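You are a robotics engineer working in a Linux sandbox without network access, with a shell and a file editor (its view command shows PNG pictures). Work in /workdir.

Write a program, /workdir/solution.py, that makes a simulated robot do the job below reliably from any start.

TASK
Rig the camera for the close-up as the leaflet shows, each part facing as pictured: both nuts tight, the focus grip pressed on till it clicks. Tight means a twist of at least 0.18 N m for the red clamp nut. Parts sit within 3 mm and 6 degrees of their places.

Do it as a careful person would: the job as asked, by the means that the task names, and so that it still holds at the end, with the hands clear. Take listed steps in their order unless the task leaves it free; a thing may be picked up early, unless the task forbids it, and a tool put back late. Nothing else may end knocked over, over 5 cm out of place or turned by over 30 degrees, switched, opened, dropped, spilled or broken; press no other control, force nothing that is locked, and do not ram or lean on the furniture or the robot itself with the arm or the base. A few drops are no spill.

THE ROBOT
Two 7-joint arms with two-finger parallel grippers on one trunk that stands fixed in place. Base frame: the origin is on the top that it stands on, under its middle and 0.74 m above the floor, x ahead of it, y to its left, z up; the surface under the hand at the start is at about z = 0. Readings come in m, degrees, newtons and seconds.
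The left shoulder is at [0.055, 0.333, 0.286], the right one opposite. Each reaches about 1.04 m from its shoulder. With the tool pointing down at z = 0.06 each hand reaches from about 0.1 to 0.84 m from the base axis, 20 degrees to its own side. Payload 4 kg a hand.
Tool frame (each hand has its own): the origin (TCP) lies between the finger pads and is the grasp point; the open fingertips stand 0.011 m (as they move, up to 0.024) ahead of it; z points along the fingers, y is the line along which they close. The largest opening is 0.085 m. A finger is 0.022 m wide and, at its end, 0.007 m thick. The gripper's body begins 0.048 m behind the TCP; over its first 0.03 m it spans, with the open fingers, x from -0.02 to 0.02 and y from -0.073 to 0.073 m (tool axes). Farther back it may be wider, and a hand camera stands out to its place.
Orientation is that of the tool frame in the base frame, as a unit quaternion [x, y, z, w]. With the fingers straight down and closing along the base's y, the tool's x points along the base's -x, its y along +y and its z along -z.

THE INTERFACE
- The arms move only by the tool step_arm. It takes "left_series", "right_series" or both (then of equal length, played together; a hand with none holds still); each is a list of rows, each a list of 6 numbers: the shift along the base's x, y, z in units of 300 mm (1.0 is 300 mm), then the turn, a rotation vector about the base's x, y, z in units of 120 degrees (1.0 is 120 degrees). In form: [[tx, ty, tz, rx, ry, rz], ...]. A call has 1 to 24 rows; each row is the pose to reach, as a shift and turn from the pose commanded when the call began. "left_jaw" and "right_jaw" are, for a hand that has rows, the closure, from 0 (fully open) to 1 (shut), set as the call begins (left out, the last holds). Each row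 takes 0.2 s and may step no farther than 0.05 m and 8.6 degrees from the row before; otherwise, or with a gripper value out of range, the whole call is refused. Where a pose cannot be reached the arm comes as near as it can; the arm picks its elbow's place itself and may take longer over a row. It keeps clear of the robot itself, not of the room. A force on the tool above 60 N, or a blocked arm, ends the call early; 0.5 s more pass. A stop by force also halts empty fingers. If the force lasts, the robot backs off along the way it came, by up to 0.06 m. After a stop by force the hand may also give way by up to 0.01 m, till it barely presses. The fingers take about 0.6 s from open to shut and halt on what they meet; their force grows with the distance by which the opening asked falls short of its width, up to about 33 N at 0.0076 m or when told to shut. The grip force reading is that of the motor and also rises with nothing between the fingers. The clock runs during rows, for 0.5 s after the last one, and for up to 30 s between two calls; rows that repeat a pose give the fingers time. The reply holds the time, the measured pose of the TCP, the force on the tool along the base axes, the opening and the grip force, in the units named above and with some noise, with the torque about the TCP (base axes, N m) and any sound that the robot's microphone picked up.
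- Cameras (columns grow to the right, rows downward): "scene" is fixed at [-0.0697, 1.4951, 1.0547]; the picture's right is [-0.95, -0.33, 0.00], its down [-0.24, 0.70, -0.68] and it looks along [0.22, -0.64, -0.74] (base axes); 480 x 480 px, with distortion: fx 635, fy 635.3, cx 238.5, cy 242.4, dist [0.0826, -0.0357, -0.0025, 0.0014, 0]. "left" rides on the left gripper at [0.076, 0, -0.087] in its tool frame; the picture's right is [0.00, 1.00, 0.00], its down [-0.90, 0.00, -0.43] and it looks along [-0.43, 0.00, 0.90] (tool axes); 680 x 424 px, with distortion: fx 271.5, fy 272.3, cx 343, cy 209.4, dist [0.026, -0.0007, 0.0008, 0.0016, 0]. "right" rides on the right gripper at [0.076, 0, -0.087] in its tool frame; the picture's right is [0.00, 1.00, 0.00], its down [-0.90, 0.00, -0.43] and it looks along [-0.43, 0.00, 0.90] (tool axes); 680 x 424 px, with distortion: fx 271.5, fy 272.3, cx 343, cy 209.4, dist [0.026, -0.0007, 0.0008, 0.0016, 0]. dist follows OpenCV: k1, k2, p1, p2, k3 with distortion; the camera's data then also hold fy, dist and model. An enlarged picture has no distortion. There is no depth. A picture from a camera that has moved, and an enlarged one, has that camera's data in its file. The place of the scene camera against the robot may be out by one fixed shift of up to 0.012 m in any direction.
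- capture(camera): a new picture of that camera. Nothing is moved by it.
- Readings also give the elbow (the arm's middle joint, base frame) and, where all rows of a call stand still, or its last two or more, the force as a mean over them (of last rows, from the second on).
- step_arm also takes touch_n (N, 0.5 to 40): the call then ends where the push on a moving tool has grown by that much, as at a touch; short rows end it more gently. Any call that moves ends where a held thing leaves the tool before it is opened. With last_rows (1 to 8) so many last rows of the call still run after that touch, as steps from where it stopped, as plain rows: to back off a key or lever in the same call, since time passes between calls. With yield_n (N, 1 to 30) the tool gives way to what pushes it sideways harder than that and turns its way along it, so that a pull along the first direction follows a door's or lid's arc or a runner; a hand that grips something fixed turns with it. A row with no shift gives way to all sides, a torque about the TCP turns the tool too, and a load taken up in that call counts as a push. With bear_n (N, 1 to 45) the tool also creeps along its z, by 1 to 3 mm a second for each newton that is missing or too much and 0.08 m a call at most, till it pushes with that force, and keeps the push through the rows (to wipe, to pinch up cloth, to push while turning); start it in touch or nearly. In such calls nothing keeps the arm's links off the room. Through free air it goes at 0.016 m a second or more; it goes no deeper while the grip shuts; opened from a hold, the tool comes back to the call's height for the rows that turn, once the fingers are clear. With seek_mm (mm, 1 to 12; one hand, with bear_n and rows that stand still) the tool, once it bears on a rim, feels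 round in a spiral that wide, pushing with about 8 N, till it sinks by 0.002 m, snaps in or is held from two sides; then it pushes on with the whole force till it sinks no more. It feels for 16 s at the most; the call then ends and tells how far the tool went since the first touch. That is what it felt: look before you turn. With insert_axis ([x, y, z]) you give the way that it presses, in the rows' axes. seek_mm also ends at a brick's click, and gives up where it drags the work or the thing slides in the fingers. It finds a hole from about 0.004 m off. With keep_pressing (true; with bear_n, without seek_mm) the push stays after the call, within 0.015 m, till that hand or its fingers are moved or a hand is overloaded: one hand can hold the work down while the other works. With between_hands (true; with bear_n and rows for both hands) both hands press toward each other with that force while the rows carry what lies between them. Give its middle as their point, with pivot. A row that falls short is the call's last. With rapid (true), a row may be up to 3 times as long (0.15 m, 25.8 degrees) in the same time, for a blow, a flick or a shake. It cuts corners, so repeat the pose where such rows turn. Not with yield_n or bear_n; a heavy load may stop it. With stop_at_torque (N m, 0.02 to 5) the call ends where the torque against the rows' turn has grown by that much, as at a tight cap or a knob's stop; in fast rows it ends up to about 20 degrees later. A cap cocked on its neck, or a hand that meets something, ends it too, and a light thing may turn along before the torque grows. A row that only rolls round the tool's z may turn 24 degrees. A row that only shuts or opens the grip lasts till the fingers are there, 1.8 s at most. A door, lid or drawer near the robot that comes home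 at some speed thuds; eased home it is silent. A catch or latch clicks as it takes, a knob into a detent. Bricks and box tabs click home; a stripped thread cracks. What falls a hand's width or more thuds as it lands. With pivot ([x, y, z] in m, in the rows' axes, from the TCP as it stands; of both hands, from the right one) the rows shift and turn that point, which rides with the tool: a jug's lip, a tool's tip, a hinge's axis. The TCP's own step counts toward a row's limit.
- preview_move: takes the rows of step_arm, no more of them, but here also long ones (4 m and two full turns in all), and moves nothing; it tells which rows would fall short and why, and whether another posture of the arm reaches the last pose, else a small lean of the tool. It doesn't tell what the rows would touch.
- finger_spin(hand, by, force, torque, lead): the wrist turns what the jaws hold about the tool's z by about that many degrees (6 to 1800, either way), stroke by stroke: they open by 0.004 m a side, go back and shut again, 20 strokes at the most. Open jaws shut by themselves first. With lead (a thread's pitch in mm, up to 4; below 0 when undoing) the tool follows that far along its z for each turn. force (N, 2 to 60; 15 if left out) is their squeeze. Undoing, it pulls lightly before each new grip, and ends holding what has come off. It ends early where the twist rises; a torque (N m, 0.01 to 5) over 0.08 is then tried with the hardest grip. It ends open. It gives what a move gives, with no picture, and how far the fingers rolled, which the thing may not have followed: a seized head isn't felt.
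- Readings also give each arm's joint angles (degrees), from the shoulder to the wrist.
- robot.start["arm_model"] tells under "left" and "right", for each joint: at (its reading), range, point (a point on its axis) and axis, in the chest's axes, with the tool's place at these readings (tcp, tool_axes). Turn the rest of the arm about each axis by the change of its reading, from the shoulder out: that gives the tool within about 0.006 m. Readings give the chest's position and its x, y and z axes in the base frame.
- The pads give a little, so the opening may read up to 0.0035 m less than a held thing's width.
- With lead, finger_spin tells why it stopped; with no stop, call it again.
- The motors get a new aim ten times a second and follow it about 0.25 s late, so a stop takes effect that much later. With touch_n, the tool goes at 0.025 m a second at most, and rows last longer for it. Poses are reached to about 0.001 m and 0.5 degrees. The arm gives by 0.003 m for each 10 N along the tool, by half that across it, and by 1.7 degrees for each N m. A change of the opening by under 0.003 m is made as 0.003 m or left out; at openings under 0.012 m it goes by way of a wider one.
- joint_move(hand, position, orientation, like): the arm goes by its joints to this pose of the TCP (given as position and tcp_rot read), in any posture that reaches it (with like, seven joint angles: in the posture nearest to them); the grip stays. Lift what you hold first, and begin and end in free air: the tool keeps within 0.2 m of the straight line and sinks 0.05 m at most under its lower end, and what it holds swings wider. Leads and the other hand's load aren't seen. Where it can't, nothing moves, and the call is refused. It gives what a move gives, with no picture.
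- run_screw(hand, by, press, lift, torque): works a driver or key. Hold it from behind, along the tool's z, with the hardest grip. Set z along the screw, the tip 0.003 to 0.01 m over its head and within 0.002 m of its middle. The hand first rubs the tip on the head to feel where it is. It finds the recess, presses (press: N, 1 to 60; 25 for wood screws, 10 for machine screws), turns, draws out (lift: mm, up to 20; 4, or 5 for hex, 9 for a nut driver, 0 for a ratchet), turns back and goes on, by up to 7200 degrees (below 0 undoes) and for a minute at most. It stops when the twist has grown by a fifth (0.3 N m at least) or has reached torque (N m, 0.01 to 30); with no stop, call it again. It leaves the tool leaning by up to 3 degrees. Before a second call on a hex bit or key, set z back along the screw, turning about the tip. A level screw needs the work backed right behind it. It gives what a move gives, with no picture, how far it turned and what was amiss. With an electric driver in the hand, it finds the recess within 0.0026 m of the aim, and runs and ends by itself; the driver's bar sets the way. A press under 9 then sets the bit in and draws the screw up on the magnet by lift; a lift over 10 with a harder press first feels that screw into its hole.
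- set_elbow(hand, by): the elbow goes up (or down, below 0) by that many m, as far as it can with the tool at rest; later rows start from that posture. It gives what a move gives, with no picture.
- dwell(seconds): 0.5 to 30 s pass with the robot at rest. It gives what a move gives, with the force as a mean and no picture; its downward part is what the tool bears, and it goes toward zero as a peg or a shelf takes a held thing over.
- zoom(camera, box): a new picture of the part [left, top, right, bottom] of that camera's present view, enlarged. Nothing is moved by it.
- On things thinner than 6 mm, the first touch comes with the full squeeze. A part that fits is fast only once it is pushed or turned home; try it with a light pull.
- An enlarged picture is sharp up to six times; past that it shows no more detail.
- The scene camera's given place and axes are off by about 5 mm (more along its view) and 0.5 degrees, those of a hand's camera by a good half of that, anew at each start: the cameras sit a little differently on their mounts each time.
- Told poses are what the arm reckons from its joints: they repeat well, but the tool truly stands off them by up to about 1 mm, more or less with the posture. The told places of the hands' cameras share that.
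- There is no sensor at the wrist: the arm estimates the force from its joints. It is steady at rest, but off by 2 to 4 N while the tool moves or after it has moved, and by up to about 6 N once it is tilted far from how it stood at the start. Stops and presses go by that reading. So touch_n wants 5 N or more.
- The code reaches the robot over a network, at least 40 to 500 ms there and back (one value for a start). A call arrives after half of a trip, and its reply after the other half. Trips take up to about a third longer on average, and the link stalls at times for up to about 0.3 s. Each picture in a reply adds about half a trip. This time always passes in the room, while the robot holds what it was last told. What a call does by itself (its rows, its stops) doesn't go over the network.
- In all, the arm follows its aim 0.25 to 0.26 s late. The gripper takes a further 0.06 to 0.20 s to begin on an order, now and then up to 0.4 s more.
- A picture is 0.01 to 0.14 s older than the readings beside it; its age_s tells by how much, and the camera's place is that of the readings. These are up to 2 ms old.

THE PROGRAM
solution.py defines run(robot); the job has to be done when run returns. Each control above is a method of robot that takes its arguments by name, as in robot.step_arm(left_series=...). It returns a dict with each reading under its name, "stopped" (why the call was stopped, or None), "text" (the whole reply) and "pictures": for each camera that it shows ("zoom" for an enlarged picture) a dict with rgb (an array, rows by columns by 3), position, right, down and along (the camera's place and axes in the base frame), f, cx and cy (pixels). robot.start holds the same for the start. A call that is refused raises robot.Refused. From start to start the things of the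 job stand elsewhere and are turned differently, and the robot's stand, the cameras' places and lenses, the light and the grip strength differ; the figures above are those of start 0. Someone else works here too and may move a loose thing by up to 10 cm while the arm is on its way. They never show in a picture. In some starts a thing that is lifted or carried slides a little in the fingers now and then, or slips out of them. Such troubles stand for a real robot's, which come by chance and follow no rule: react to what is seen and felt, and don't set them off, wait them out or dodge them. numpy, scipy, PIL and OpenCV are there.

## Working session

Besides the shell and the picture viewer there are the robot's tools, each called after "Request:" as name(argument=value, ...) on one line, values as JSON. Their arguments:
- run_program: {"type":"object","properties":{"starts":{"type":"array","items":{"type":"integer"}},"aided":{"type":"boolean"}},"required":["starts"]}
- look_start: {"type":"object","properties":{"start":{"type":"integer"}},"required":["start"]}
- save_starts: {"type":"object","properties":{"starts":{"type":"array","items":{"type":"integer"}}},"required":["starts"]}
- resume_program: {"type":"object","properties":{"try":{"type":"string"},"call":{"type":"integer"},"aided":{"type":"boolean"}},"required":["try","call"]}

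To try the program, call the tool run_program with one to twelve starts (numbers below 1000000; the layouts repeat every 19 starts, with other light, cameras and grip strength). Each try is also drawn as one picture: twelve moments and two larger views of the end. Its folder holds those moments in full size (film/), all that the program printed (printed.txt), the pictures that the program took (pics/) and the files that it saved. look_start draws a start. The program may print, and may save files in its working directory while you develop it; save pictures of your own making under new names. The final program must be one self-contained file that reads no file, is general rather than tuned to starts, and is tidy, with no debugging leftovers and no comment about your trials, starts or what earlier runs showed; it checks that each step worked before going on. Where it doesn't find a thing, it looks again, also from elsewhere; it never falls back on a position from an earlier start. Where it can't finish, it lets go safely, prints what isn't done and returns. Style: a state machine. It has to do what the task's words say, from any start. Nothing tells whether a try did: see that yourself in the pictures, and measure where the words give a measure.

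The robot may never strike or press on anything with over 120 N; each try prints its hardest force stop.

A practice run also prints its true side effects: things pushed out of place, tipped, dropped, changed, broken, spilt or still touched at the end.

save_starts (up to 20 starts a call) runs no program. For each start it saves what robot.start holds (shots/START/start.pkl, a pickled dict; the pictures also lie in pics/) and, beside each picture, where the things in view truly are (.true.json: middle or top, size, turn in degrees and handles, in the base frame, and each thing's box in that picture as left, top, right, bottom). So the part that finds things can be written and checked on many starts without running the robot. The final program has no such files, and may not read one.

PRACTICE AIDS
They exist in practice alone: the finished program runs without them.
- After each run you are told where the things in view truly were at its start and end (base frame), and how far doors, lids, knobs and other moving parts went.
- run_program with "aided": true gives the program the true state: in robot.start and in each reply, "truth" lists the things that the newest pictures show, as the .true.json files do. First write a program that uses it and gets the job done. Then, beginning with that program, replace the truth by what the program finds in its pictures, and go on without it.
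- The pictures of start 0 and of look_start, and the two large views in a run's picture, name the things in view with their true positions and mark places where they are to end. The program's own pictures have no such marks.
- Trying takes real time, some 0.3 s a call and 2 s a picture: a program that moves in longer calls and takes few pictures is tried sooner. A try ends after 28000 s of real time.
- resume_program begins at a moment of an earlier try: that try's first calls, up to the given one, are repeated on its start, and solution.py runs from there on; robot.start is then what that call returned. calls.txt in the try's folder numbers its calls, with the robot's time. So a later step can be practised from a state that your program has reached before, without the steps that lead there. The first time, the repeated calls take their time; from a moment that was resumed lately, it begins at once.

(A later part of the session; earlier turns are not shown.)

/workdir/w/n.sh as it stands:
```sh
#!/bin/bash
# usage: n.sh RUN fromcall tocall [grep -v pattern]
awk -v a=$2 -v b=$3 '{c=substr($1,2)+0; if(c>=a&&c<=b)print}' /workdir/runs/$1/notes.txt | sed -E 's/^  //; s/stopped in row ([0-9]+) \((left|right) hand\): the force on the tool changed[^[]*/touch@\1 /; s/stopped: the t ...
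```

View /workdir/w/a.png

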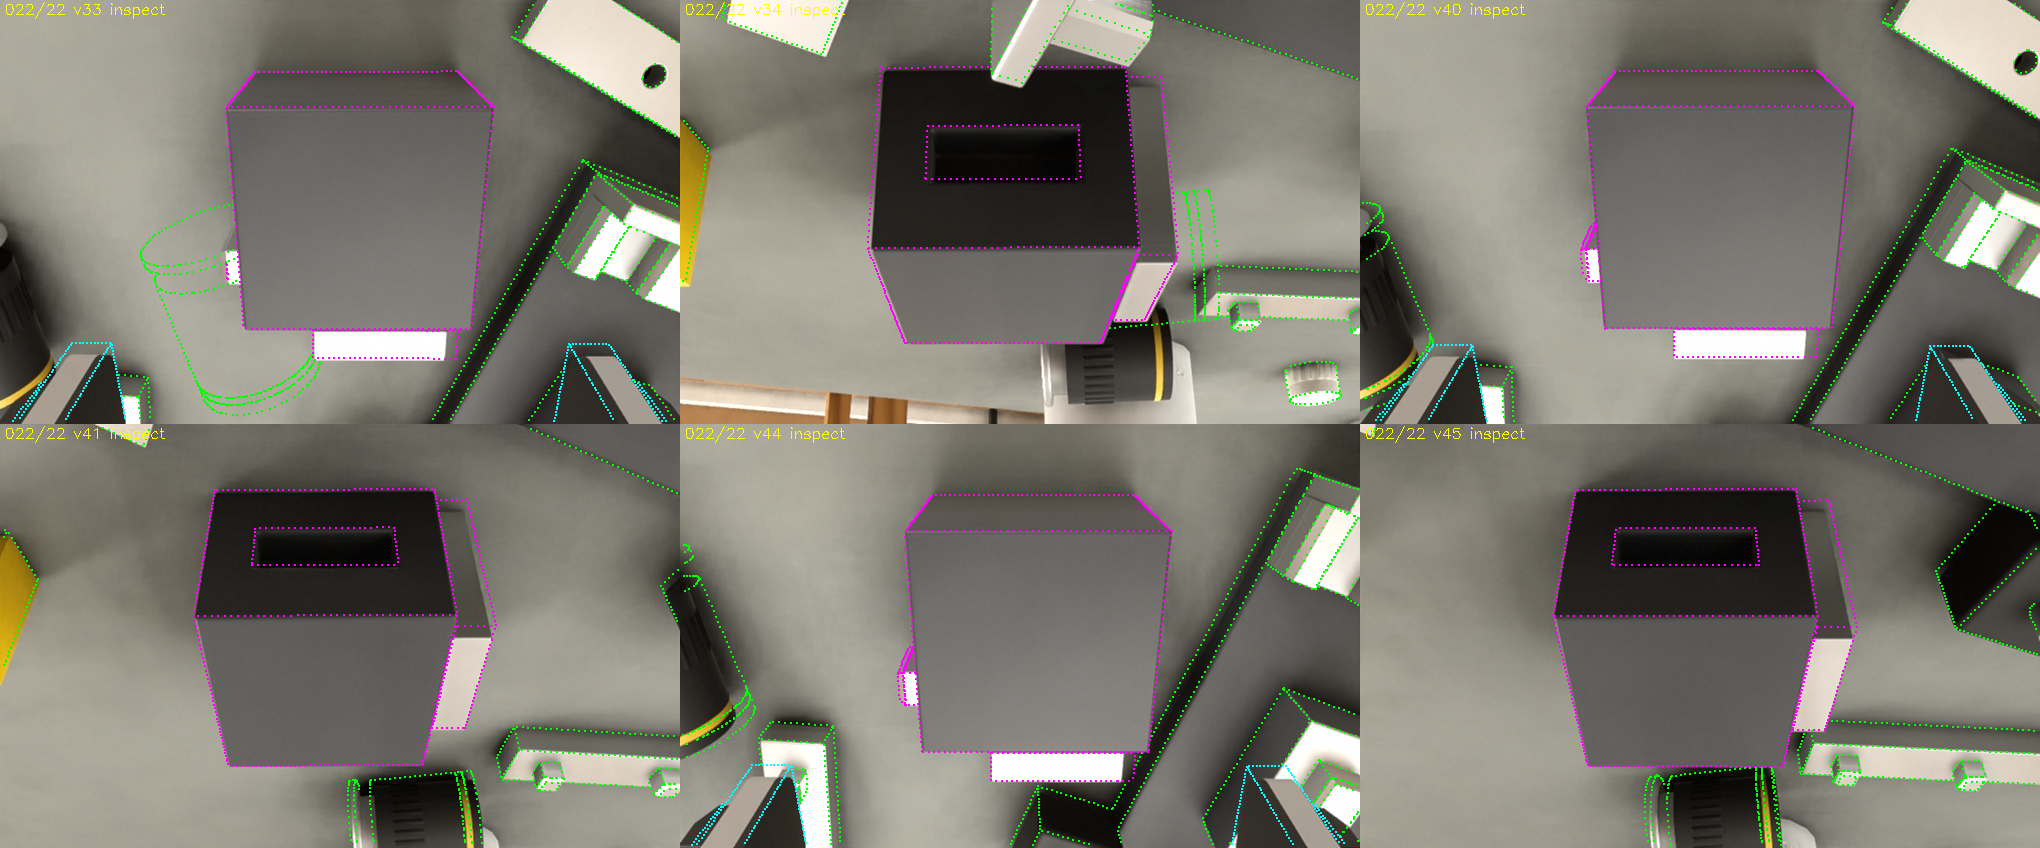

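```bash
cd /workdir; w/n.sh 022_start20 50 230 'sled|load|gripped' | cut -c1-190 | head -48; python3 w/show.py 022_start20 19 29 30 47 66 80
```

```text
c50 v18 !! carry: TEST DROP of the rod
c56 v21 looked round ['rod'] [('rod', array([498.3, 60.5, 13.4]), 7.425867764976042e-05)]
c63 v24 == t=159 step 0 rod left l0/0 tilt 0/0 w15 open 27/23 cost 0.3 
c67 v26 inspect [e0.86 c0.93 x1.9 s0.77] [e0.83 c0.94 x0.9 s0.71] (0.0007 0.0161) [498.5 60.1 12.9]
c69 v26 !! grasp: the fingers met something on their way to the rod
c69 v26 == t=173 step 0 rod left l0/0 tilt 0/0 w15 open 27/23 cost 0.9 
c73 v28 inspect [e0.83 c0.96 x1.9 s0.77] [e0.75 c1.00 x0.9 s0.67] (0.0000 0.0222) [498.6 60.1 12.9]
c75 v28 !! grasp: the fingers met something on their way to the rod
c75 v28 == t=187 step 0 rod left l12/12 tilt 0/0 w15 open 27/23 cost 1.0 
c79 v30 inspect [e0.88 c0.92 x1.9 s0.78] [e0.84 c0.91 x0.9 s0.71] (0.0004 0.0165) [498.4 59.8 12.8]
c81 v30 !! grasp: the fingers met something on their way to the rod
c81 v30 == t=202 step 0 rod left l12/12 tilt 0/0 w15 open 23/23 cost 1.0 
c85 v32 inspect [e0.85 c0.96 x1.8 s0.78] [e0.78 c0.99 x0.8 s0.69] (0.0006 0.0197) [498.4 60.2 13.3]
c87 v32 !! grasp: the fingers met something on their way to the rod
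c87 v32 == t=216 step 0 rod left l12/12 tilt 0/0 w15 open 27/23 cost 1.1 
c91 v34 inspect [e0.83 c0.91 x1.9 s0.74] [e0.83 c0.90 x0.9 s0.70] (0.0006 0.0774) [498.2 60.1 12.7]
c93 v34 !! grasp: the fingers met something on their way to the rod
c111 v40 == t=269 step 0 rod right l0/0 tilt 0/0 w15 open 27/23 cost 1.2 
c115 v42 inspect [e0.73 c0.91 x1.9 s0.65] [e0.76 c0.91 x0.9 s0.64] (0.0022 0.112) [496.3 60.5 13.7]
c117 v42 !! grasp: the fingers met something on their way to the rod
c121 v42 == t=296 step 0 rod left l12/12 tilt 0/0 w15 open 27/23 cost 0.7 
c127 v44 inspect [e0.86 c0.94 x1.9 s0.78] [e0.85 c0.95 x0.9 s0.74] (0.0007 0.0291) [496.5 59.8 13.4]
c129 v44 !! grasp: the fingers met something on their way to the rod
c133 v44 == t=330 step 0 rod right l0/0 tilt 0/0 w15 open 27/23 cost 1.1 
c138 v46 inspect [e0.87 c0.97 x1.8 s0.81] [e0.85 c0.99 x0.8 s0.76] (0.0010 0.611) [495.6 59.8 13]
c142 v47 in hand [e0.75 c0.95 x0.5 s0.60] [0 0.1 0] [0 0 -0.1]
c152 v50 inserted 0 it touched something [0.2 0.7 15.9 16.5 -1.6 -0.8] [-0.1, 0.0, 0.0]
c153 v50 pushed it touched something [0.4 0.6 14.4 2.4 -10 -5]
c154 v51 settle 15.149
c159 v53 appraise [e0.62 c0.85 x1.9 s0.53] [0 -0.1 2] [e0.86 c0.86 x1.8 s0.74] [-1.5 -0.3 16] 6.291
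c168 v56 appraise [e0.56 c0.89 x2.5 s0.50] [0 -1.5 2.2] [e0.87 c0.91 x2.4 s0.78] [-2.7 -0.3 15.6] 5.862
c168 v56 !! examine: the rod sits askew
c168 v56 == t=400 step 0 rod left l6/0 tilt 6/0 w15 open 33/23 cost 0.1 
c172 v58 inspect [e0.87 c0.87 x1.9 s0.75] [e0.83 c0.87 x0.9 s0.67] (0.0002 0.0199) [399.2 62.7 45.4]
c176 v59 in hand [e0.94 c0.83 x0.5 s0.69] [0 -0.2 0] [0 0 -0.2]
c185 v62 inserted 0 it touched something [0.9 -0.6 14.5 7.5 -6.7 -5.5] [0.7, -0.3, 0.0]
c186 v62 pushed it touched something [1 -0.5 14.5 4.7 -1 -5.5]
c187 v63 settle 15.858
c192 v65 appraise [e0.53 c0.90 x1.9 s0.47] [0.1 1 5.9] [e0.72 c0.90 x1.9 s0.63] [-0.7 1.5 11.9] 2.530
c198 v68 appraise [e0.51 c0.90 x2.6 s0.45] [0 0.3 0.6] [e0.57 c0.90 x2.5 s0.51] [-1.5 -0.7 4.5] 1.249
c208 v73 searched []
c208 v73 !! choose: no hand can take the rod
c214 v76 looked round ['rod'] [('rod', array([399.7, 60.1, 29.7]), 0.08652420260980187)]
c224 v81 searched []
c224 v81 !! choose: no hand can take the rod
```

View /workdir/w/a.png

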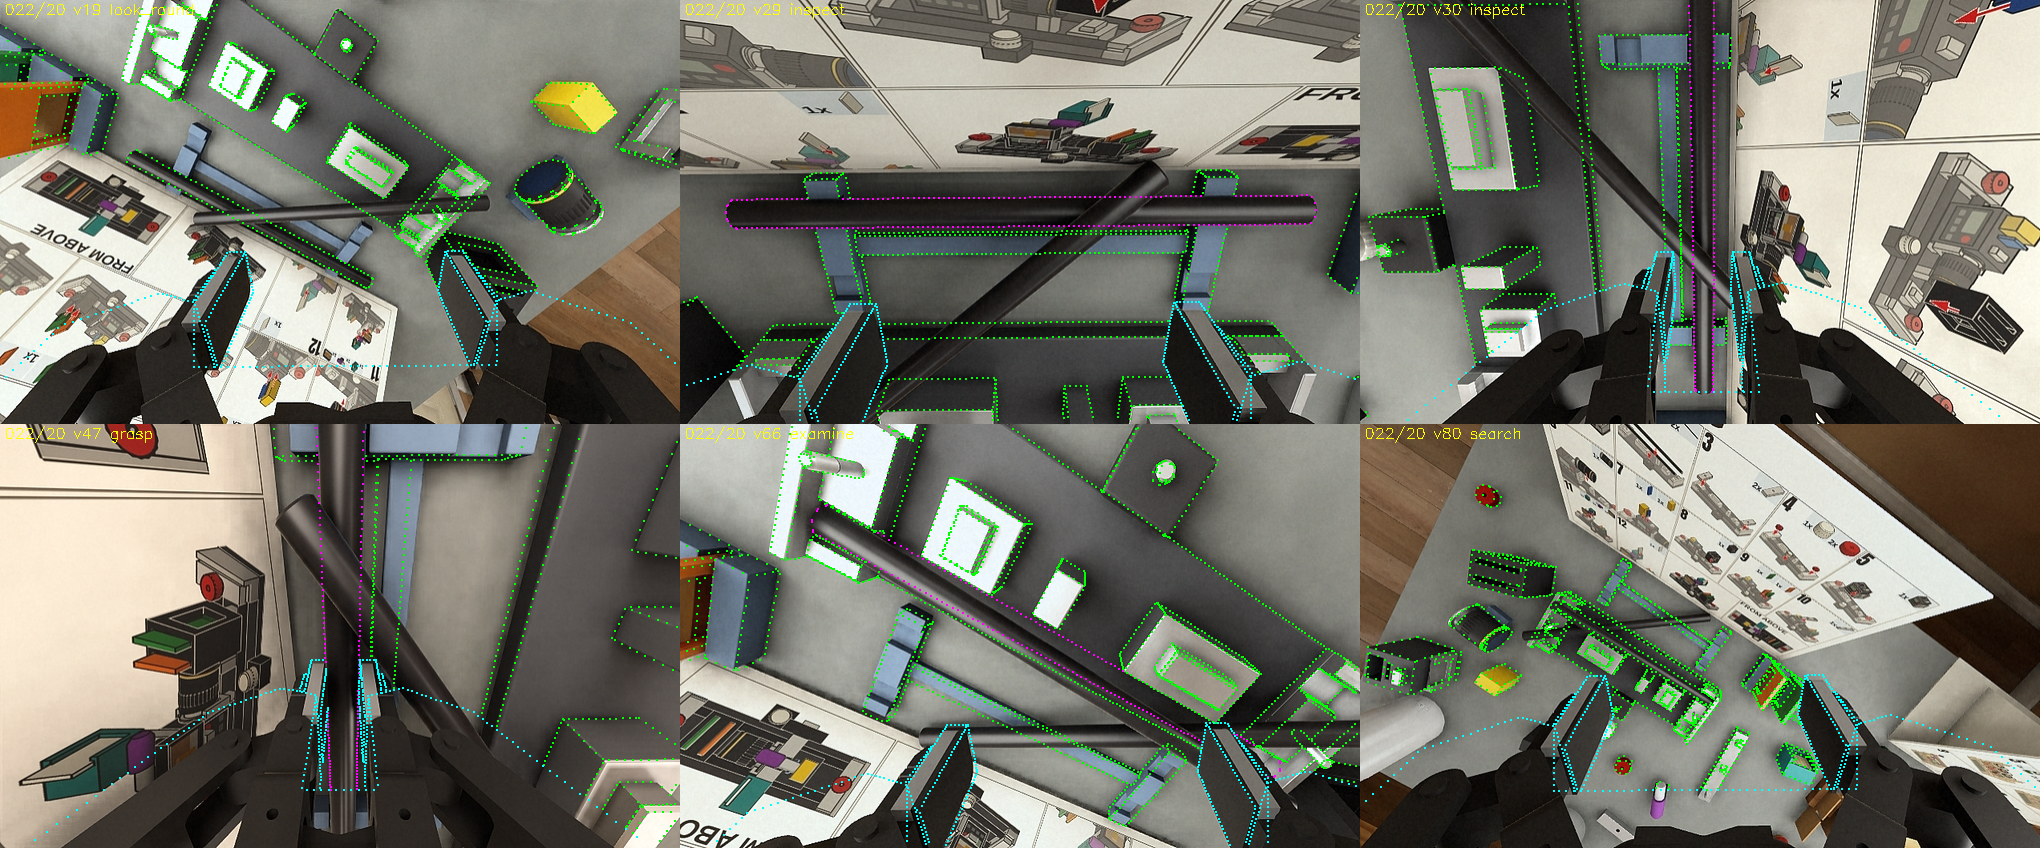

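```bash
cd /workdir; wc -l w/src/*.py
```

```text
   230 w/src/10_geometry.py
   239 w/src/20_parts.py
   363 w/src/30_vision.py
   215 w/src/40_bench.py
   242 w/src/50_arm.py
   288 w/src/60_planner.py
   251 w/src/70_pilot.py
   460 w/src/80_job.py
  2288 total
```

```bash
cd /workdir; cat w/src/00*.py w/src/10*.py w/src/20*.py
```

```text
import math
from collections import Counter
from contextlib import suppress
from dataclasses import dataclass, replace
from functools import cached_property, lru_cache
from itertools import product

import cv2
import numpy as np
from scipy.spatial import cKDTree
from scipy.spatial.transform import Rotation

MM = 0.001
UP = np.array([0.0, 0.0, 1.0])
DARK, METAL, WHITE, RED, YELLOW, TEAL, PURPLE, GREEN, ORANGE, BLUE, SLATE, HOLE, CHROME, SCREEN = range(14)


# ---------------------------------------------------------------- poses and solids

def pose(x=0.0, y=0.0, z=0.0, yaw=0.0):
    """A 4 x 4 pose: a shift in metres and a turn about z in degrees."""
    c, s = math.cos(math.radians(yaw)), math.sin(math.radians(yaw))
    return np.array([[c, -s, 0, x], [s, c, 0, y], [0, 0, 1, z], [0, 0, 0, 1.0]])


def shift(vector):
    return pose(*vector)


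def turn(axis, degrees):
    result = np.eye(4)
    result[:3, :3] = Rotation.from_rotvec(np.asarray(axis, float) * degrees, degrees=True).as_matrix()
    return result


def inverse(frame):
    result = np.eye(4)
    result[:3, :3] = frame[:3, :3].T
    result[:3, 3] = -frame[:3, :3].T @ frame[:3, 3]
    return result


def apply(frame, points):
    return np.asarray(points) @ frame[:3, :3].T + frame[:3, 3]


def nudged(frame, step):
    """The frame shifted by step[:3] and turned about its own origin by the rotation vector step[3:]."""
    result = frame.copy()
    result[:3, :3] = Rotation.from_rotvec(step[3:6]).as_matrix() @ frame[:3, :3]
    result[:3, 3] += step[:3]
    return result


def difference(start, end):
    """The step with which `nudged` takes start to end."""
    spin = Rotation.from_matrix(end[:3, :3] @ start[:3, :3].T).as_rotvec()
    return np.r_[end[:3, 3] - start[:3, 3], spin]


def apart(first, second):
    """Distance (m) and angle (degrees) between two poses."""
    step = difference(first, second)
    return np.linalg.norm(step[:3]), math.degrees(np.linalg.norm(step[3:]))


def yaw_of(frame):
    return math.degrees(math.atan2(frame[1, 0], frame[0, 0]))


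def tilt_of(frame):
    """The angle in degrees between a frame's z and the vertical."""
    return math.degrees(math.acos(np.clip(frame[2, 2], -1, 1)))


def raised(frame, height, way=UP):
    return shift(way * height) @ frame


def swivelled(frame, point, axis, degrees):
    """The frame turned about a line through a point; both are given in the base frame."""
    return shift(point) @ turn(axis, degrees) @ shift(-point) @ frame


def wrap(degrees):
    return (degrees + 180.0) % 360.0 - 180.0


def unit(vectors):
    return vectors / np.maximum(np.linalg.norm(vectors, axis=-1, keepdims=True), 1e-12)


def box(x, y, z, tint, taper=(0, 0)):
    """A convex solid as two rings of corners (mm); the taper narrows the top."""
    def ring(height, dx, dy):
        x0, x1, y0, y1 = x[0] + dx, x[1] - dx, y[0] + dy, y[1] - dy
        return [(x0, y0, height), (x1, y0, height), (x1, y1, height), (x0, y1, height)]
    return np.array(ring(z[0], 0, 0), float), np.array(ring(z[1], *taper), float), tint


def drum(axis, middle, radius, span, tint, end_radius=None, sides=24):
    """A cylinder or cone along x (axis 0) or z (axis 2); middle holds the two other coordinates."""
    angles = np.arange(sides) * 2 * math.pi / sides

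    def ring(r, at):
        a, b, c = middle[0] + r * np.cos(angles), middle[1] + r * np.sin(angles), np.full(sides, float(at))
        return np.stack([c, a, b] if axis == 0 else [a, b, c], axis=1)
    return ring(radius, span[0]), ring(end_radius or radius, span[1]), tint


def both(half):
    return (-half, half)


class Shape:
    """A rigid thing made of convex solids, in its own frame; its edges are rounded by `fillet` mm."""

    def __init__(self, solids, fillet=0.0):
        self.fillet = fillet * MM
        self.rings = [(low * MM, high * MM) for low, high, _ in solids]
        normals, offsets, tints, starts, edges, bounds = [], [], [], [], [], []
        for low, high, tint in solids:
            low, high, n, first = low * MM, high * MM, len(low), len(normals)
            corners = np.vstack([low, high])
            faces = [np.array([low[i], low[(i + 1) % n], high[(i + 1) % n], high[i]]) for i in range(n)]
            for face in faces + [low, high]:
                spokes = face - face.mean(0)
                normal = unit(np.cross(spokes, np.roll(spokes, -1, 0)).sum(0) * 1e12)
                normal *= np.sign(normal @ (face.mean(0) - corners.mean(0)))
                normals.append(normal)
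                offsets.append(normal @ face.mean(0))
                tints.append(tint)
            for i in range(n):
                j = (i + 1) % n
                edges.append((low[i], high[i], first + (i - 1) % n, first + i, n > 8))
                edges.append((low[i], low[j], first + i, first + n, False))
                edges.append((high[i], high[j], first + i, first + n + 1, False))
            starts.append(first)
            bounds.append((corners.min(0), corners.max(0)))
        self.normals, self.offsets, self.tints = np.array(normals), np.array(offsets), np.array(tints)
        self.starts, self.bounds = np.array(starts), np.array(bounds)
        self.tails, self.heads, self.left, self.right, self.smooth = (np.array(v) for v in zip(*edges))
        self.vertices = np.vstack([ring for rings in self.rings for ring in rings])
        self.low, self.high = self.bounds[:, 0].min(0), self.bounds[:, 1].max(0)
        self.middle = (self.low + self.high) / 2
        self.radius = np.linalg.norm(self.high - self.low) / 2
        self.corners = np.stack(np.meshgrid(*zip(self.low, self.high)), -1).reshape(-1, 3)

    def distance(self, points):
        """A lower bound on each point's distance from the shape, below zero inside it."""
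        return np.maximum.reduceat(points @ self.normals.T - self.offsets, self.starts, axis=1).min(1)

    def grounded(self, frame):
        """The frame lifted or lowered till the shape touches the table."""
        return raised(frame, -apply(frame, self.vertices)[:, 2].min())

    def skin(self, spacing):
        """Points spread over the surface of the solids."""
        points = []
        for low, high in self.rings:
            ring = np.hstack([low, high])
            lengths = np.r_[0, np.cumsum(np.linalg.norm(np.roll(low, -1, 0) - low, axis=1))]
            marks = np.arange(0, lengths[-1], spacing)
            if len(low) <= 8:
                marks = np.r_[marks, lengths[:-1]]
            ring = np.stack([np.interp(marks, lengths, np.r_[column, column[0]]) for column in ring.T], 1)
            rows = int(np.linalg.norm(high - low, axis=1).max() / spacing) + 2
            points += [ring[:, :3] + (ring[:, 3:] - ring[:, :3]) * t for t in np.linspace(0, 1, rows)]
            for cap in (ring[:, :3], ring[:, 3:]):
                rows = int(np.linalg.norm(cap - cap.mean(0), axis=1).min() / spacing) + 1
                points += [cap.mean(0) + (cap - cap.mean(0)) * t for t in np.arange(rows) / rows]
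        points = np.vstack(points)
        return points[np.unique(np.round(points / spacing * 2), axis=0, return_index=True)[1]]

    @cached_property
    def probe(self):
        """Points spread over the faces, away from the edges, for checking colours."""
        random, points = np.random.default_rng(0), []
        for low, high in self.rings:
            after, later = np.roll(low, -1, 0), np.roll(high, -1, 0)
            hubs = [np.tile(ring.mean(0), (len(low), 1)) for ring in (low, high)]
            for a, b, c in ((low, after, high), (after, later, high), (hubs[0], low, after), (hubs[1], high, later)):
                areas = np.linalg.norm(np.cross(b - a, c - a), axis=1) * 90 / self.radius ** 2
                index = np.repeat(np.arange(len(a)), (areas + random.random(len(a))).astype(int))
                mix = random.dirichlet((1.5, 1.5, 1.5), len(index))
                points.append(a[index] * mix[:, :1] + b[index] * mix[:, 1:2] + c[index] * mix[:, 2:])
        return np.vstack(points)

    def cast(self, eye, rays):
        """For unit rays from the eye: the distance to the first hit (inf if none) and the face hit."""
        depth, face = np.full(len(rays), np.inf), np.zeros(len(rays), int)
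        near = np.linalg.norm(np.cross(rays, self.middle - eye), axis=1) < self.radius + MM
        if near.any():
            slope = rays[near] @ self.normals.T
            reach = (self.offsets - self.normals @ eye) / np.where(np.abs(slope) < 1e-9, 1e-9, slope)
            entering = np.where(slope <= -1e-9, reach, -np.inf)
            enter = np.maximum.reduceat(entering, self.starts, axis=1)
            leave = np.minimum.reduceat(np.where(slope > -1e-9, reach, np.inf), self.starts, axis=1)
            enter[(enter > leave) | (enter < 0)] = np.inf
            solid = enter.argmin(1)
            depth[near] = enter.min(1)
            own = np.searchsorted(self.starts, np.arange(len(self.normals)), 'right') - 1 == solid[:, None]
            face[near] = np.where(own, entering, -np.inf).argmax(1)
        return depth, face

    def outline(self, eye, spacing):
        """Points on the edges that can be seen from the eye, with their directions."""
        facing = self.normals @ eye > self.offsets
        a, b = facing[self.left], facing[self.right]
        chosen = np.flatnonzero(np.where(self.smooth, a != b, a | b) & (self.tints[self.left] < CHROME))
        lengths = np.linalg.norm(self.heads - self.tails, axis=1)[chosen]
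        marks = np.arange(spacing / 2, lengths.sum(), spacing)
        index = np.searchsorted(np.cumsum(lengths), marks)
        share = 1 - (np.cumsum(lengths)[index] - marks) / lengths[index]
        edge = chosen[index]
        along = self.heads[edge] - self.tails[edge]
        points = self.tails[edge] + along * share[:, None]
        rays, distance = unit(points - eye), np.linalg.norm(points - eye, axis=1)
        aside = unit(np.cross(along, rays)) * 0.15 * MM
        depth, face = self.cast(eye, np.vstack([rays, unit(points + aside - eye), unit(points - aside - eye)]))
        (own, one, two), (_, face1, face2) = np.minimum(depth, 9).reshape(3, -1), face.reshape(3, -1)
        seam = ((np.abs(one - two) < 2 * MM) & (self.tints[face1] == self.tints[face2])
                & ((self.normals[face1] * self.normals[face2]).sum(1) > 0.95))
        keep = (own > distance - 0.3 * MM) & ~seam
        left, right = self.normals[self.left[edge]], self.normals[self.right[edge]]
        outward = np.where((a != b)[edge, None], unit(aside), unit(left + right))
        outward *= np.sign((outward * (left + right)).sum(1))[:, None]
        inset = np.maximum((outward * (left + right)).sum(1) - 1, 0) * (np.abs((left * right).sum(1)) < 0.1)
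        inset *= self.tints[self.left[edge]] != HOLE
        return (points - outward * (inset * self.fillet)[:, None])[keep], unit(along[keep])


# ---------------------------------------------------------------- the kit (all sizes in mm)
# The sled's x runs from the camera toward the hood; its focus block is on the -y side.

def span(sign, a, b):
    return sorted((sign * a, sign * b))


def tenon(x, y, z):
    return [box(x, y, (z[0], z[1] - 2), METAL), box(x, y, (z[1] - 2, z[1]), METAL, (1.2, 1.2))]


def opening(x, y, top):
    return box(x, y, (top - 1, top + 0.05), HOLE)


def socket(x, y):
    return box(both(x / 2), both(y / 2), (-0.05, 1), HOLE)


def bore(radius, bottom, top):
    return drum(2, (0, 0), radius, (bottom - 0.05, top + 0.05), HOLE, sides=16)


def pin(middle, radius, z):
    return [drum(2, middle, radius, (z[0], z[1] - 1), METAL, sides=12),
            drum(2, middle, radius, (z[1] - 1, z[1]), METAL, radius - 1, sides=12)]


def sled_shape():
    solids = [box(both(154.5), both(50), (0, 15), DARK), box((1, 39), (-85.7, -49), (0, 29.7), DARK),
              *pin((20, -68), 4.1, (29.7, 42.3)), box((26, 40.2), both(12), (15, 53.4), METAL),
              box((62, 98.2), both(19), (15, 37.8), METAL), *tenon((71.9, 88.2), both(12.1), (37.8, 47.2)),
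              box((-83.1, -17), both(19), (15, 39.8), METAL), *tenon((-70.2, -29.8), both(8.1), (39.8, 52.3))]
    for end in (-1, 1):
        saddle = span(end, 123, 147.3)
        solids += [box(span(end, 147.3, 154.2), both(50), (15, 45.9), METAL), box(saddle, both(50), (15, 22.3), METAL),
                   *pin((end * STUD, 0), 3, (34.2, 64.2))]
        for y in (both(22), (38, 50), (-50, -38)):
            solids += [box(saddle, y, (22.3, 31.2), METAL), box(saddle, y, (31.2, 34.2), METAL, (0, 1.9))]
    return Shape(solids, 0.7)


def camera_shape():
    solids = [box(both(35), both(29), (0, 71.8), DARK), opening((-31.1, -8.9), both(19.1), 71.8),
              opening((-3.2, 2.1), both(12.6), 71.8), *tenon((14.9, 27.1), both(12.1), (71.8, 81)),
              box((35, 46.1), both(29.1), (4, 9), METAL), box((-28, 8), (-29.05, -28), (45, 65), SCREEN),
              socket(41.4, 17.2)]
    for side in (-1, 1):
        solids += [box((35, 46.1), span(side, 25.6, 29.1), (9, 50), METAL),
                   box((39.8, 46.1), span(side, 19.6, 25.6), (9, 50), METAL)]
    return Shape(solids, 0.9)


def floodlight_shape():
    solids = [box(both(14), both(27), (0, 46), TEAL), box((14, 22.8), both(27), (0, 7), TEAL), socket(11, 11)]
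    for side in (-1, 1):
        solids += [box((14, 22.8), span(side, 22.6, 27), (7, 46), TEAL),
                   box((19.2, 22.8), span(side, 19, 22.6), (7, 46), TEAL)]
    return Shape(solids, 0.7)


def lens_shape():
    rings = [(25, -31.1, -28, METAL), (19.1, -28, -20, CHROME), (24, -20, 24, DARK), (24, 24, 27.2, YELLOW),
             (24, 27.2, 32, DARK)]
    return Shape([drum(0, (0, 0), radius, (a, b), tint, sides=32) for radius, a, b, tint in rings])


def hood_shape():
    slots = [opening(span(side, 8.3, 15.7), both(31), 78) for side in (-1, 1)]
    return plain(48, 76, 78, DARK, 1.0, *slots, box(both(24.05), both(23.5), (21.5, 65.7), HOLE), socket(17.3, 25.2))


def filter_shape(tint):
    sides = [box(both(3), span(side, 22.4, 30), (7.6, 51.6), tint) for side in (-1, 1)]
    return Shape([*sides, *(box(both(3), both(30), z, tint) for z in ((0, 7.6), (51.6, 85)))], 0.5)


def bar_shape():
    tenons = [solid for y in (-60, 0, 60) for solid in tenon(both(5), (y - 5, y + 5), (14, 25.2))]
    return plain(26, 156, 14, METAL, 0.4, *tenons, socket(13.2, 25.2))


def microphone_shape():
    return plain(24.2, 24.2, 18, DARK, 1.3, socket(11, 11), drum(0, (0, 29), 9, (-30, -4.3), CHROME),
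                 drum(0, (0, 29), 12, (-4.3, 28.5), PURPLE), drum(0, (0, 29), 12, (28.5, 34), PURPLE, 8))


def card_rack_shape():
    cuts = (-80, -63.6, -56.4, -23.6, -16.4, 17.2, 22.8, 57.2, 62.8, 80)
    return Shape([box(both(80), both(33), (0, 4), SLATE)]
                 + [box(cuts[i:i + 2], both(33), (4, 19.7), SLATE) for i in range(0, 10, 2)], 0.3)


def sloped(foot, top, half, height, tint):
    """A solid whose extent in x changes from foot to top."""
    return box(foot, both(half), (0, 0), tint)[0], box(top, both(half), (height, height), tint)[0], tint


def trunk_shape():
    pole = drum(2, (0, 0), 19, (110, 0), DARK, sides=8)[0], drum(2, (-170, 0), 24, (800, 0), DARK, sides=8)[0], DARK
    return Shape([drum(2, (0, 0), 46, (0, 55), DARK, sides=12), drum(2, (0, 0), 36, (55, 92), DARK, sides=12),
                  box((-110, 73), both(27), (92, 122), DARK), pole])


def plain(x, y, height, tint, fillet, *extras):
    return Shape([box(both(x / 2), both(y / 2), (0, height), tint), *extras], fillet)


STUD = 134.7
SHAPES = {
    'sled': sled_shape(),
    'rod': Shape([drum(0, (0, 0), 7.4, both(146), DARK)]),
    'clamp': plain(24, 90, 12, METAL, 0.3, bore(3.7, 0, 12)),
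    'nut': Shape([drum(2, (0, 0), 8, (0, 5), RED), drum(2, (0, 0), 14.3, (5, 18.2), RED), bore(3.2, 0, 18.2)], 0.5),
    'grip': Shape([drum(2, (0, 0), 15.6, (0, 20.4), WHITE), bore(4.3, 0, 1)]),
    'camera': camera_shape(),
    'lens': lens_shape(),
    'cartridge': plain(4.1, 24, 36, BLUE, 0.1),
    'battery': plain(21, 37, 50, YELLOW, 0.3),
    'hood': hood_shape(),
    'green': filter_shape(GREEN),
    'orange': filter_shape(ORANGE),
    'bar': bar_shape(),
    'floodlight': floodlight_shape(),
    'microphone': microphone_shape(),
    'monitor': plain(68, 22, 52, DARK, 1.6, box(both(30), (-11.05, -10), (5, 47), SCREEN), socket(11, 11)),
    'diffuser': plain(4.2, 44, 60, WHITE, 0.1),
    'card rack': card_rack_shape(),
    'rod rack': Shape([box(span(end, 92, 108.2), both(40.3), (0, 11.6), SLATE) for end in (-1, 1)]
                      + [box(both(92), both(5.9), (0, 4.2), SLATE)], 0.3),
    'leaflet': Shape([sloped((0, 3), (149, 152), 210, 262, WHITE)]),
    'leaflet stand': Shape([sloped((0, 193), (149, 155), 211, 264, WHITE)]),
    'trunk': trunk_shape(),
    'column': Shape([drum(2, (0, 0), 48, (0, 190), WHITE, sides=16), drum(2, (0, 0), 62, (190, 340), WHITE, sides=16)]),
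}


@dataclass(frozen=True)
class Hold:
    """A way to grip a part: closing along its y (across 0) or its x (across 90), with sizes in mm."""
    across: float
    width: float
    height: float
    spot: tuple = (0, 0)
    cost: float = 0.0


@dataclass(frozen=True)
class Kind:
    """How a part is told apart and handled; heights are in mm.

    period: its look repeats every so many degrees about z (0 for a round one)
    proof: the least score that counts as having found it
    holds: how it is held for fitting, with the height of the fingertips
    rest: its origin's height where it lies ready
    guide: how far above its seat the guides begin
    drop: how far above its seat it is let go
    pitch: how far the hand may lean while fitting it
    falls: the turns, as rotation vectors in degrees, that it may lie in after a fall
    rolls: how it is held to roll it upright again, with the height of the pads' middle
    """
    period: int
    proof: float
    holds: tuple = ()
    rest: float = 0.0
    guide: float = 0.0
    drop: float = 0.0
    pitch: float = 36.0
    falls: tuple = ()
    rolls: tuple = ()


STANDING, INVERTED = (0, 0, 0), (0, 180, 0)
ON_FRONT, ON_BACK, ON_LEFT, ON_RIGHT = (0, 90, 0), (0, -90, 0), (-90, 0, 0), (90, 0, 0)
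SIDES = (ON_FRONT, ON_BACK, ON_LEFT, ON_RIGHT)


def card(thickness, width, height, exposed, guide, proof):
    holds = (Hold(90, thickness, height - exposed), Hold(0, width, height - exposed, cost=6))
    return Kind(180, proof, holds, rest=4, guide=guide, falls=(ON_FRONT,), rolls=(Hold(0, width, height - 5.8),))


KINDS = {
    'sled': Kind(360, 0.33),
    'card rack': Kind(180, 0.3),
    'rod rack': Kind(180, 0.33),
    'rod': Kind(180, 0.5, (Hold(0, 14.8, -4.5, (-2, 0)), *(Hold(0, 14.8, -4.5, (x, 0), 4) for x in both(30))),
                rest=13.6, guide=24, pitch=24),
    'camera': Kind(360, 0.35, (Hold(0, 58, 42, (-1, 0)), Hold(0, 58, 56, (-1, 0), 0.6), Hold(90, 70, 56, cost=2)),
                   guide=13, falls=(*SIDES, (0, -170, 0)), rolls=(Hold(0, 58, 36), Hold(90, 70, 62))),
    'hood': Kind(180, 0.45, (Hold(90, 48, 65), Hold(0, 76, 52, cost=0.4), Hold(90, 48, 45, cost=0.1)),
                 guide=10, falls=(ON_FRONT, ON_LEFT, INVERTED), rolls=(Hold(0, 76, 39), Hold(90, 48, 39))),
    'lens': Kind(360, 0.35, (Hold(0, 48, -9, (2, 0)),),
                 rest=24.7, guide=60, falls=(ON_FRONT, ON_BACK), rolls=(Hold(0, 48, 0, (2, 0)),)),
    'bar': Kind(180, 0.35, (Hold(90, 26, 3, (0, 27)), Hold(90, 26, 3, (0, -27))),
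                guide=10, pitch=24, falls=(ON_FRONT, INVERTED)),
    'floodlight': Kind(360, 0.3, (Hold(0, 54, 22, (1, 0)), Hold(90, 36.8, 26, (4.4, 0), 2)), guide=12, drop=0.7,
                       falls=(*SIDES, INVERTED), rolls=(Hold(0, 54, 23), Hold(90, 36.8, 23, (4.4, 0)))),
    'battery': Kind(180, 0.4, (Hold(0, 37, 35), Hold(90, 21, 30, cost=1)),
                    guide=31, falls=(ON_FRONT, ON_LEFT), rolls=(Hold(0, 37, 25), Hold(90, 21, 25))),
    'microphone': Kind(360, 0.38, (Hold(0, 24, 9),), guide=12, drop=0.4,
                       falls=(ON_LEFT, ON_RIGHT, (0, 44, 0), (0, -48, 0)), rolls=(Hold(90, 64, 29, (2, 0)),)),
    'monitor': Kind(360, 0.45, (Hold(0, 22, 28), Hold(90, 68, 28, cost=0.6)), guide=12, drop=0.7,
                    falls=(*SIDES, INVERTED), rolls=(Hold(0, 22, 26), Hold(90, 68, 26))),
    'clamp': Kind(180, 0.42, (Hold(90, 24, 2), *(Hold(90, 24, 4.5, (0, y), 0.1 + abs(y) / 16) for y in (0, 32, -32))),
                  guide=27, drop=5.8, pitch=0, falls=(ON_FRONT,)),
    'grip': Kind(0, 0.42, (Hold(0, 31, 5),),
                 guide=13, drop=1.5, pitch=0, falls=(ON_FRONT, INVERTED), rolls=(Hold(0, 31, 10),)),
    'nut': Kind(0, 0.4, (Hold(0, 28.6, 6.5),),
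                guide=15, drop=5, pitch=0, falls=(ON_FRONT, INVERTED), rolls=(Hold(0, 28.6, 11.6),)),
    'green': card(6, 60, 85, 16, 66, 0.3),
    'orange': card(6, 60, 85, 16, 66, 0.33),
    'cartridge': card(4.1, 24, 36, 15, 17, 0.23),
    'diffuser': card(4.2, 44, 60, 16, 40, 0.26),
}
CARDS = ('green', 'orange', 'cartridge', 'diffuser')


def lying(kind, spin):
    """A part's pose on the bare table, turned by a rotation vector, with its middle over the origin."""
    return SHAPES[kind].grounded(turn(spin, 1) @ shift(-SHAPES[kind].middle))


# The leaflet's steps in their order: the part, what it sits on, and where in that thing's frame.
LEAFLET = [
    ('rod', 'sled', (0, 30, 29.8)), ('rod', 'sled', (0, -30, 29.8)),
    ('clamp', 'sled', (-134.5, 0, 37.3)), ('clamp', 'sled', (134.5, 0, 37.3)),
    ('nut', 'sled', (-STUD, 0, 49.3)), ('nut', 'sled', (STUD, 0, 49.3)), ('grip', 'sled', (20, -68, 30)),
    ('camera', 'sled', (-50, 0, 39.8)),
    ('lens', 'camera', (66.9, 0, 37.6)),
    ('cartridge', 'camera', (-0.55, 0, 55.8)), ('battery', 'camera', (-20, 0, 41.8)),
    ('hood', 'sled', (80, 0, 37.8)),
    ('orange', 'hood', (-12, 0, 13)), ('green', 'hood', (12, 0, 13)),
    ('bar', 'camera', (21, 0, 71.8)),
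    ('microphone', 'bar', (0, 0, 14)), ('floodlight', 'bar', (0, 60, 14)), ('monitor', 'bar', (0, -60, 14)),
    ('diffuser', 'floodlight', (16.6, 0, 7)),
]cat: 'w/src/00*.py': No such file or directory
```

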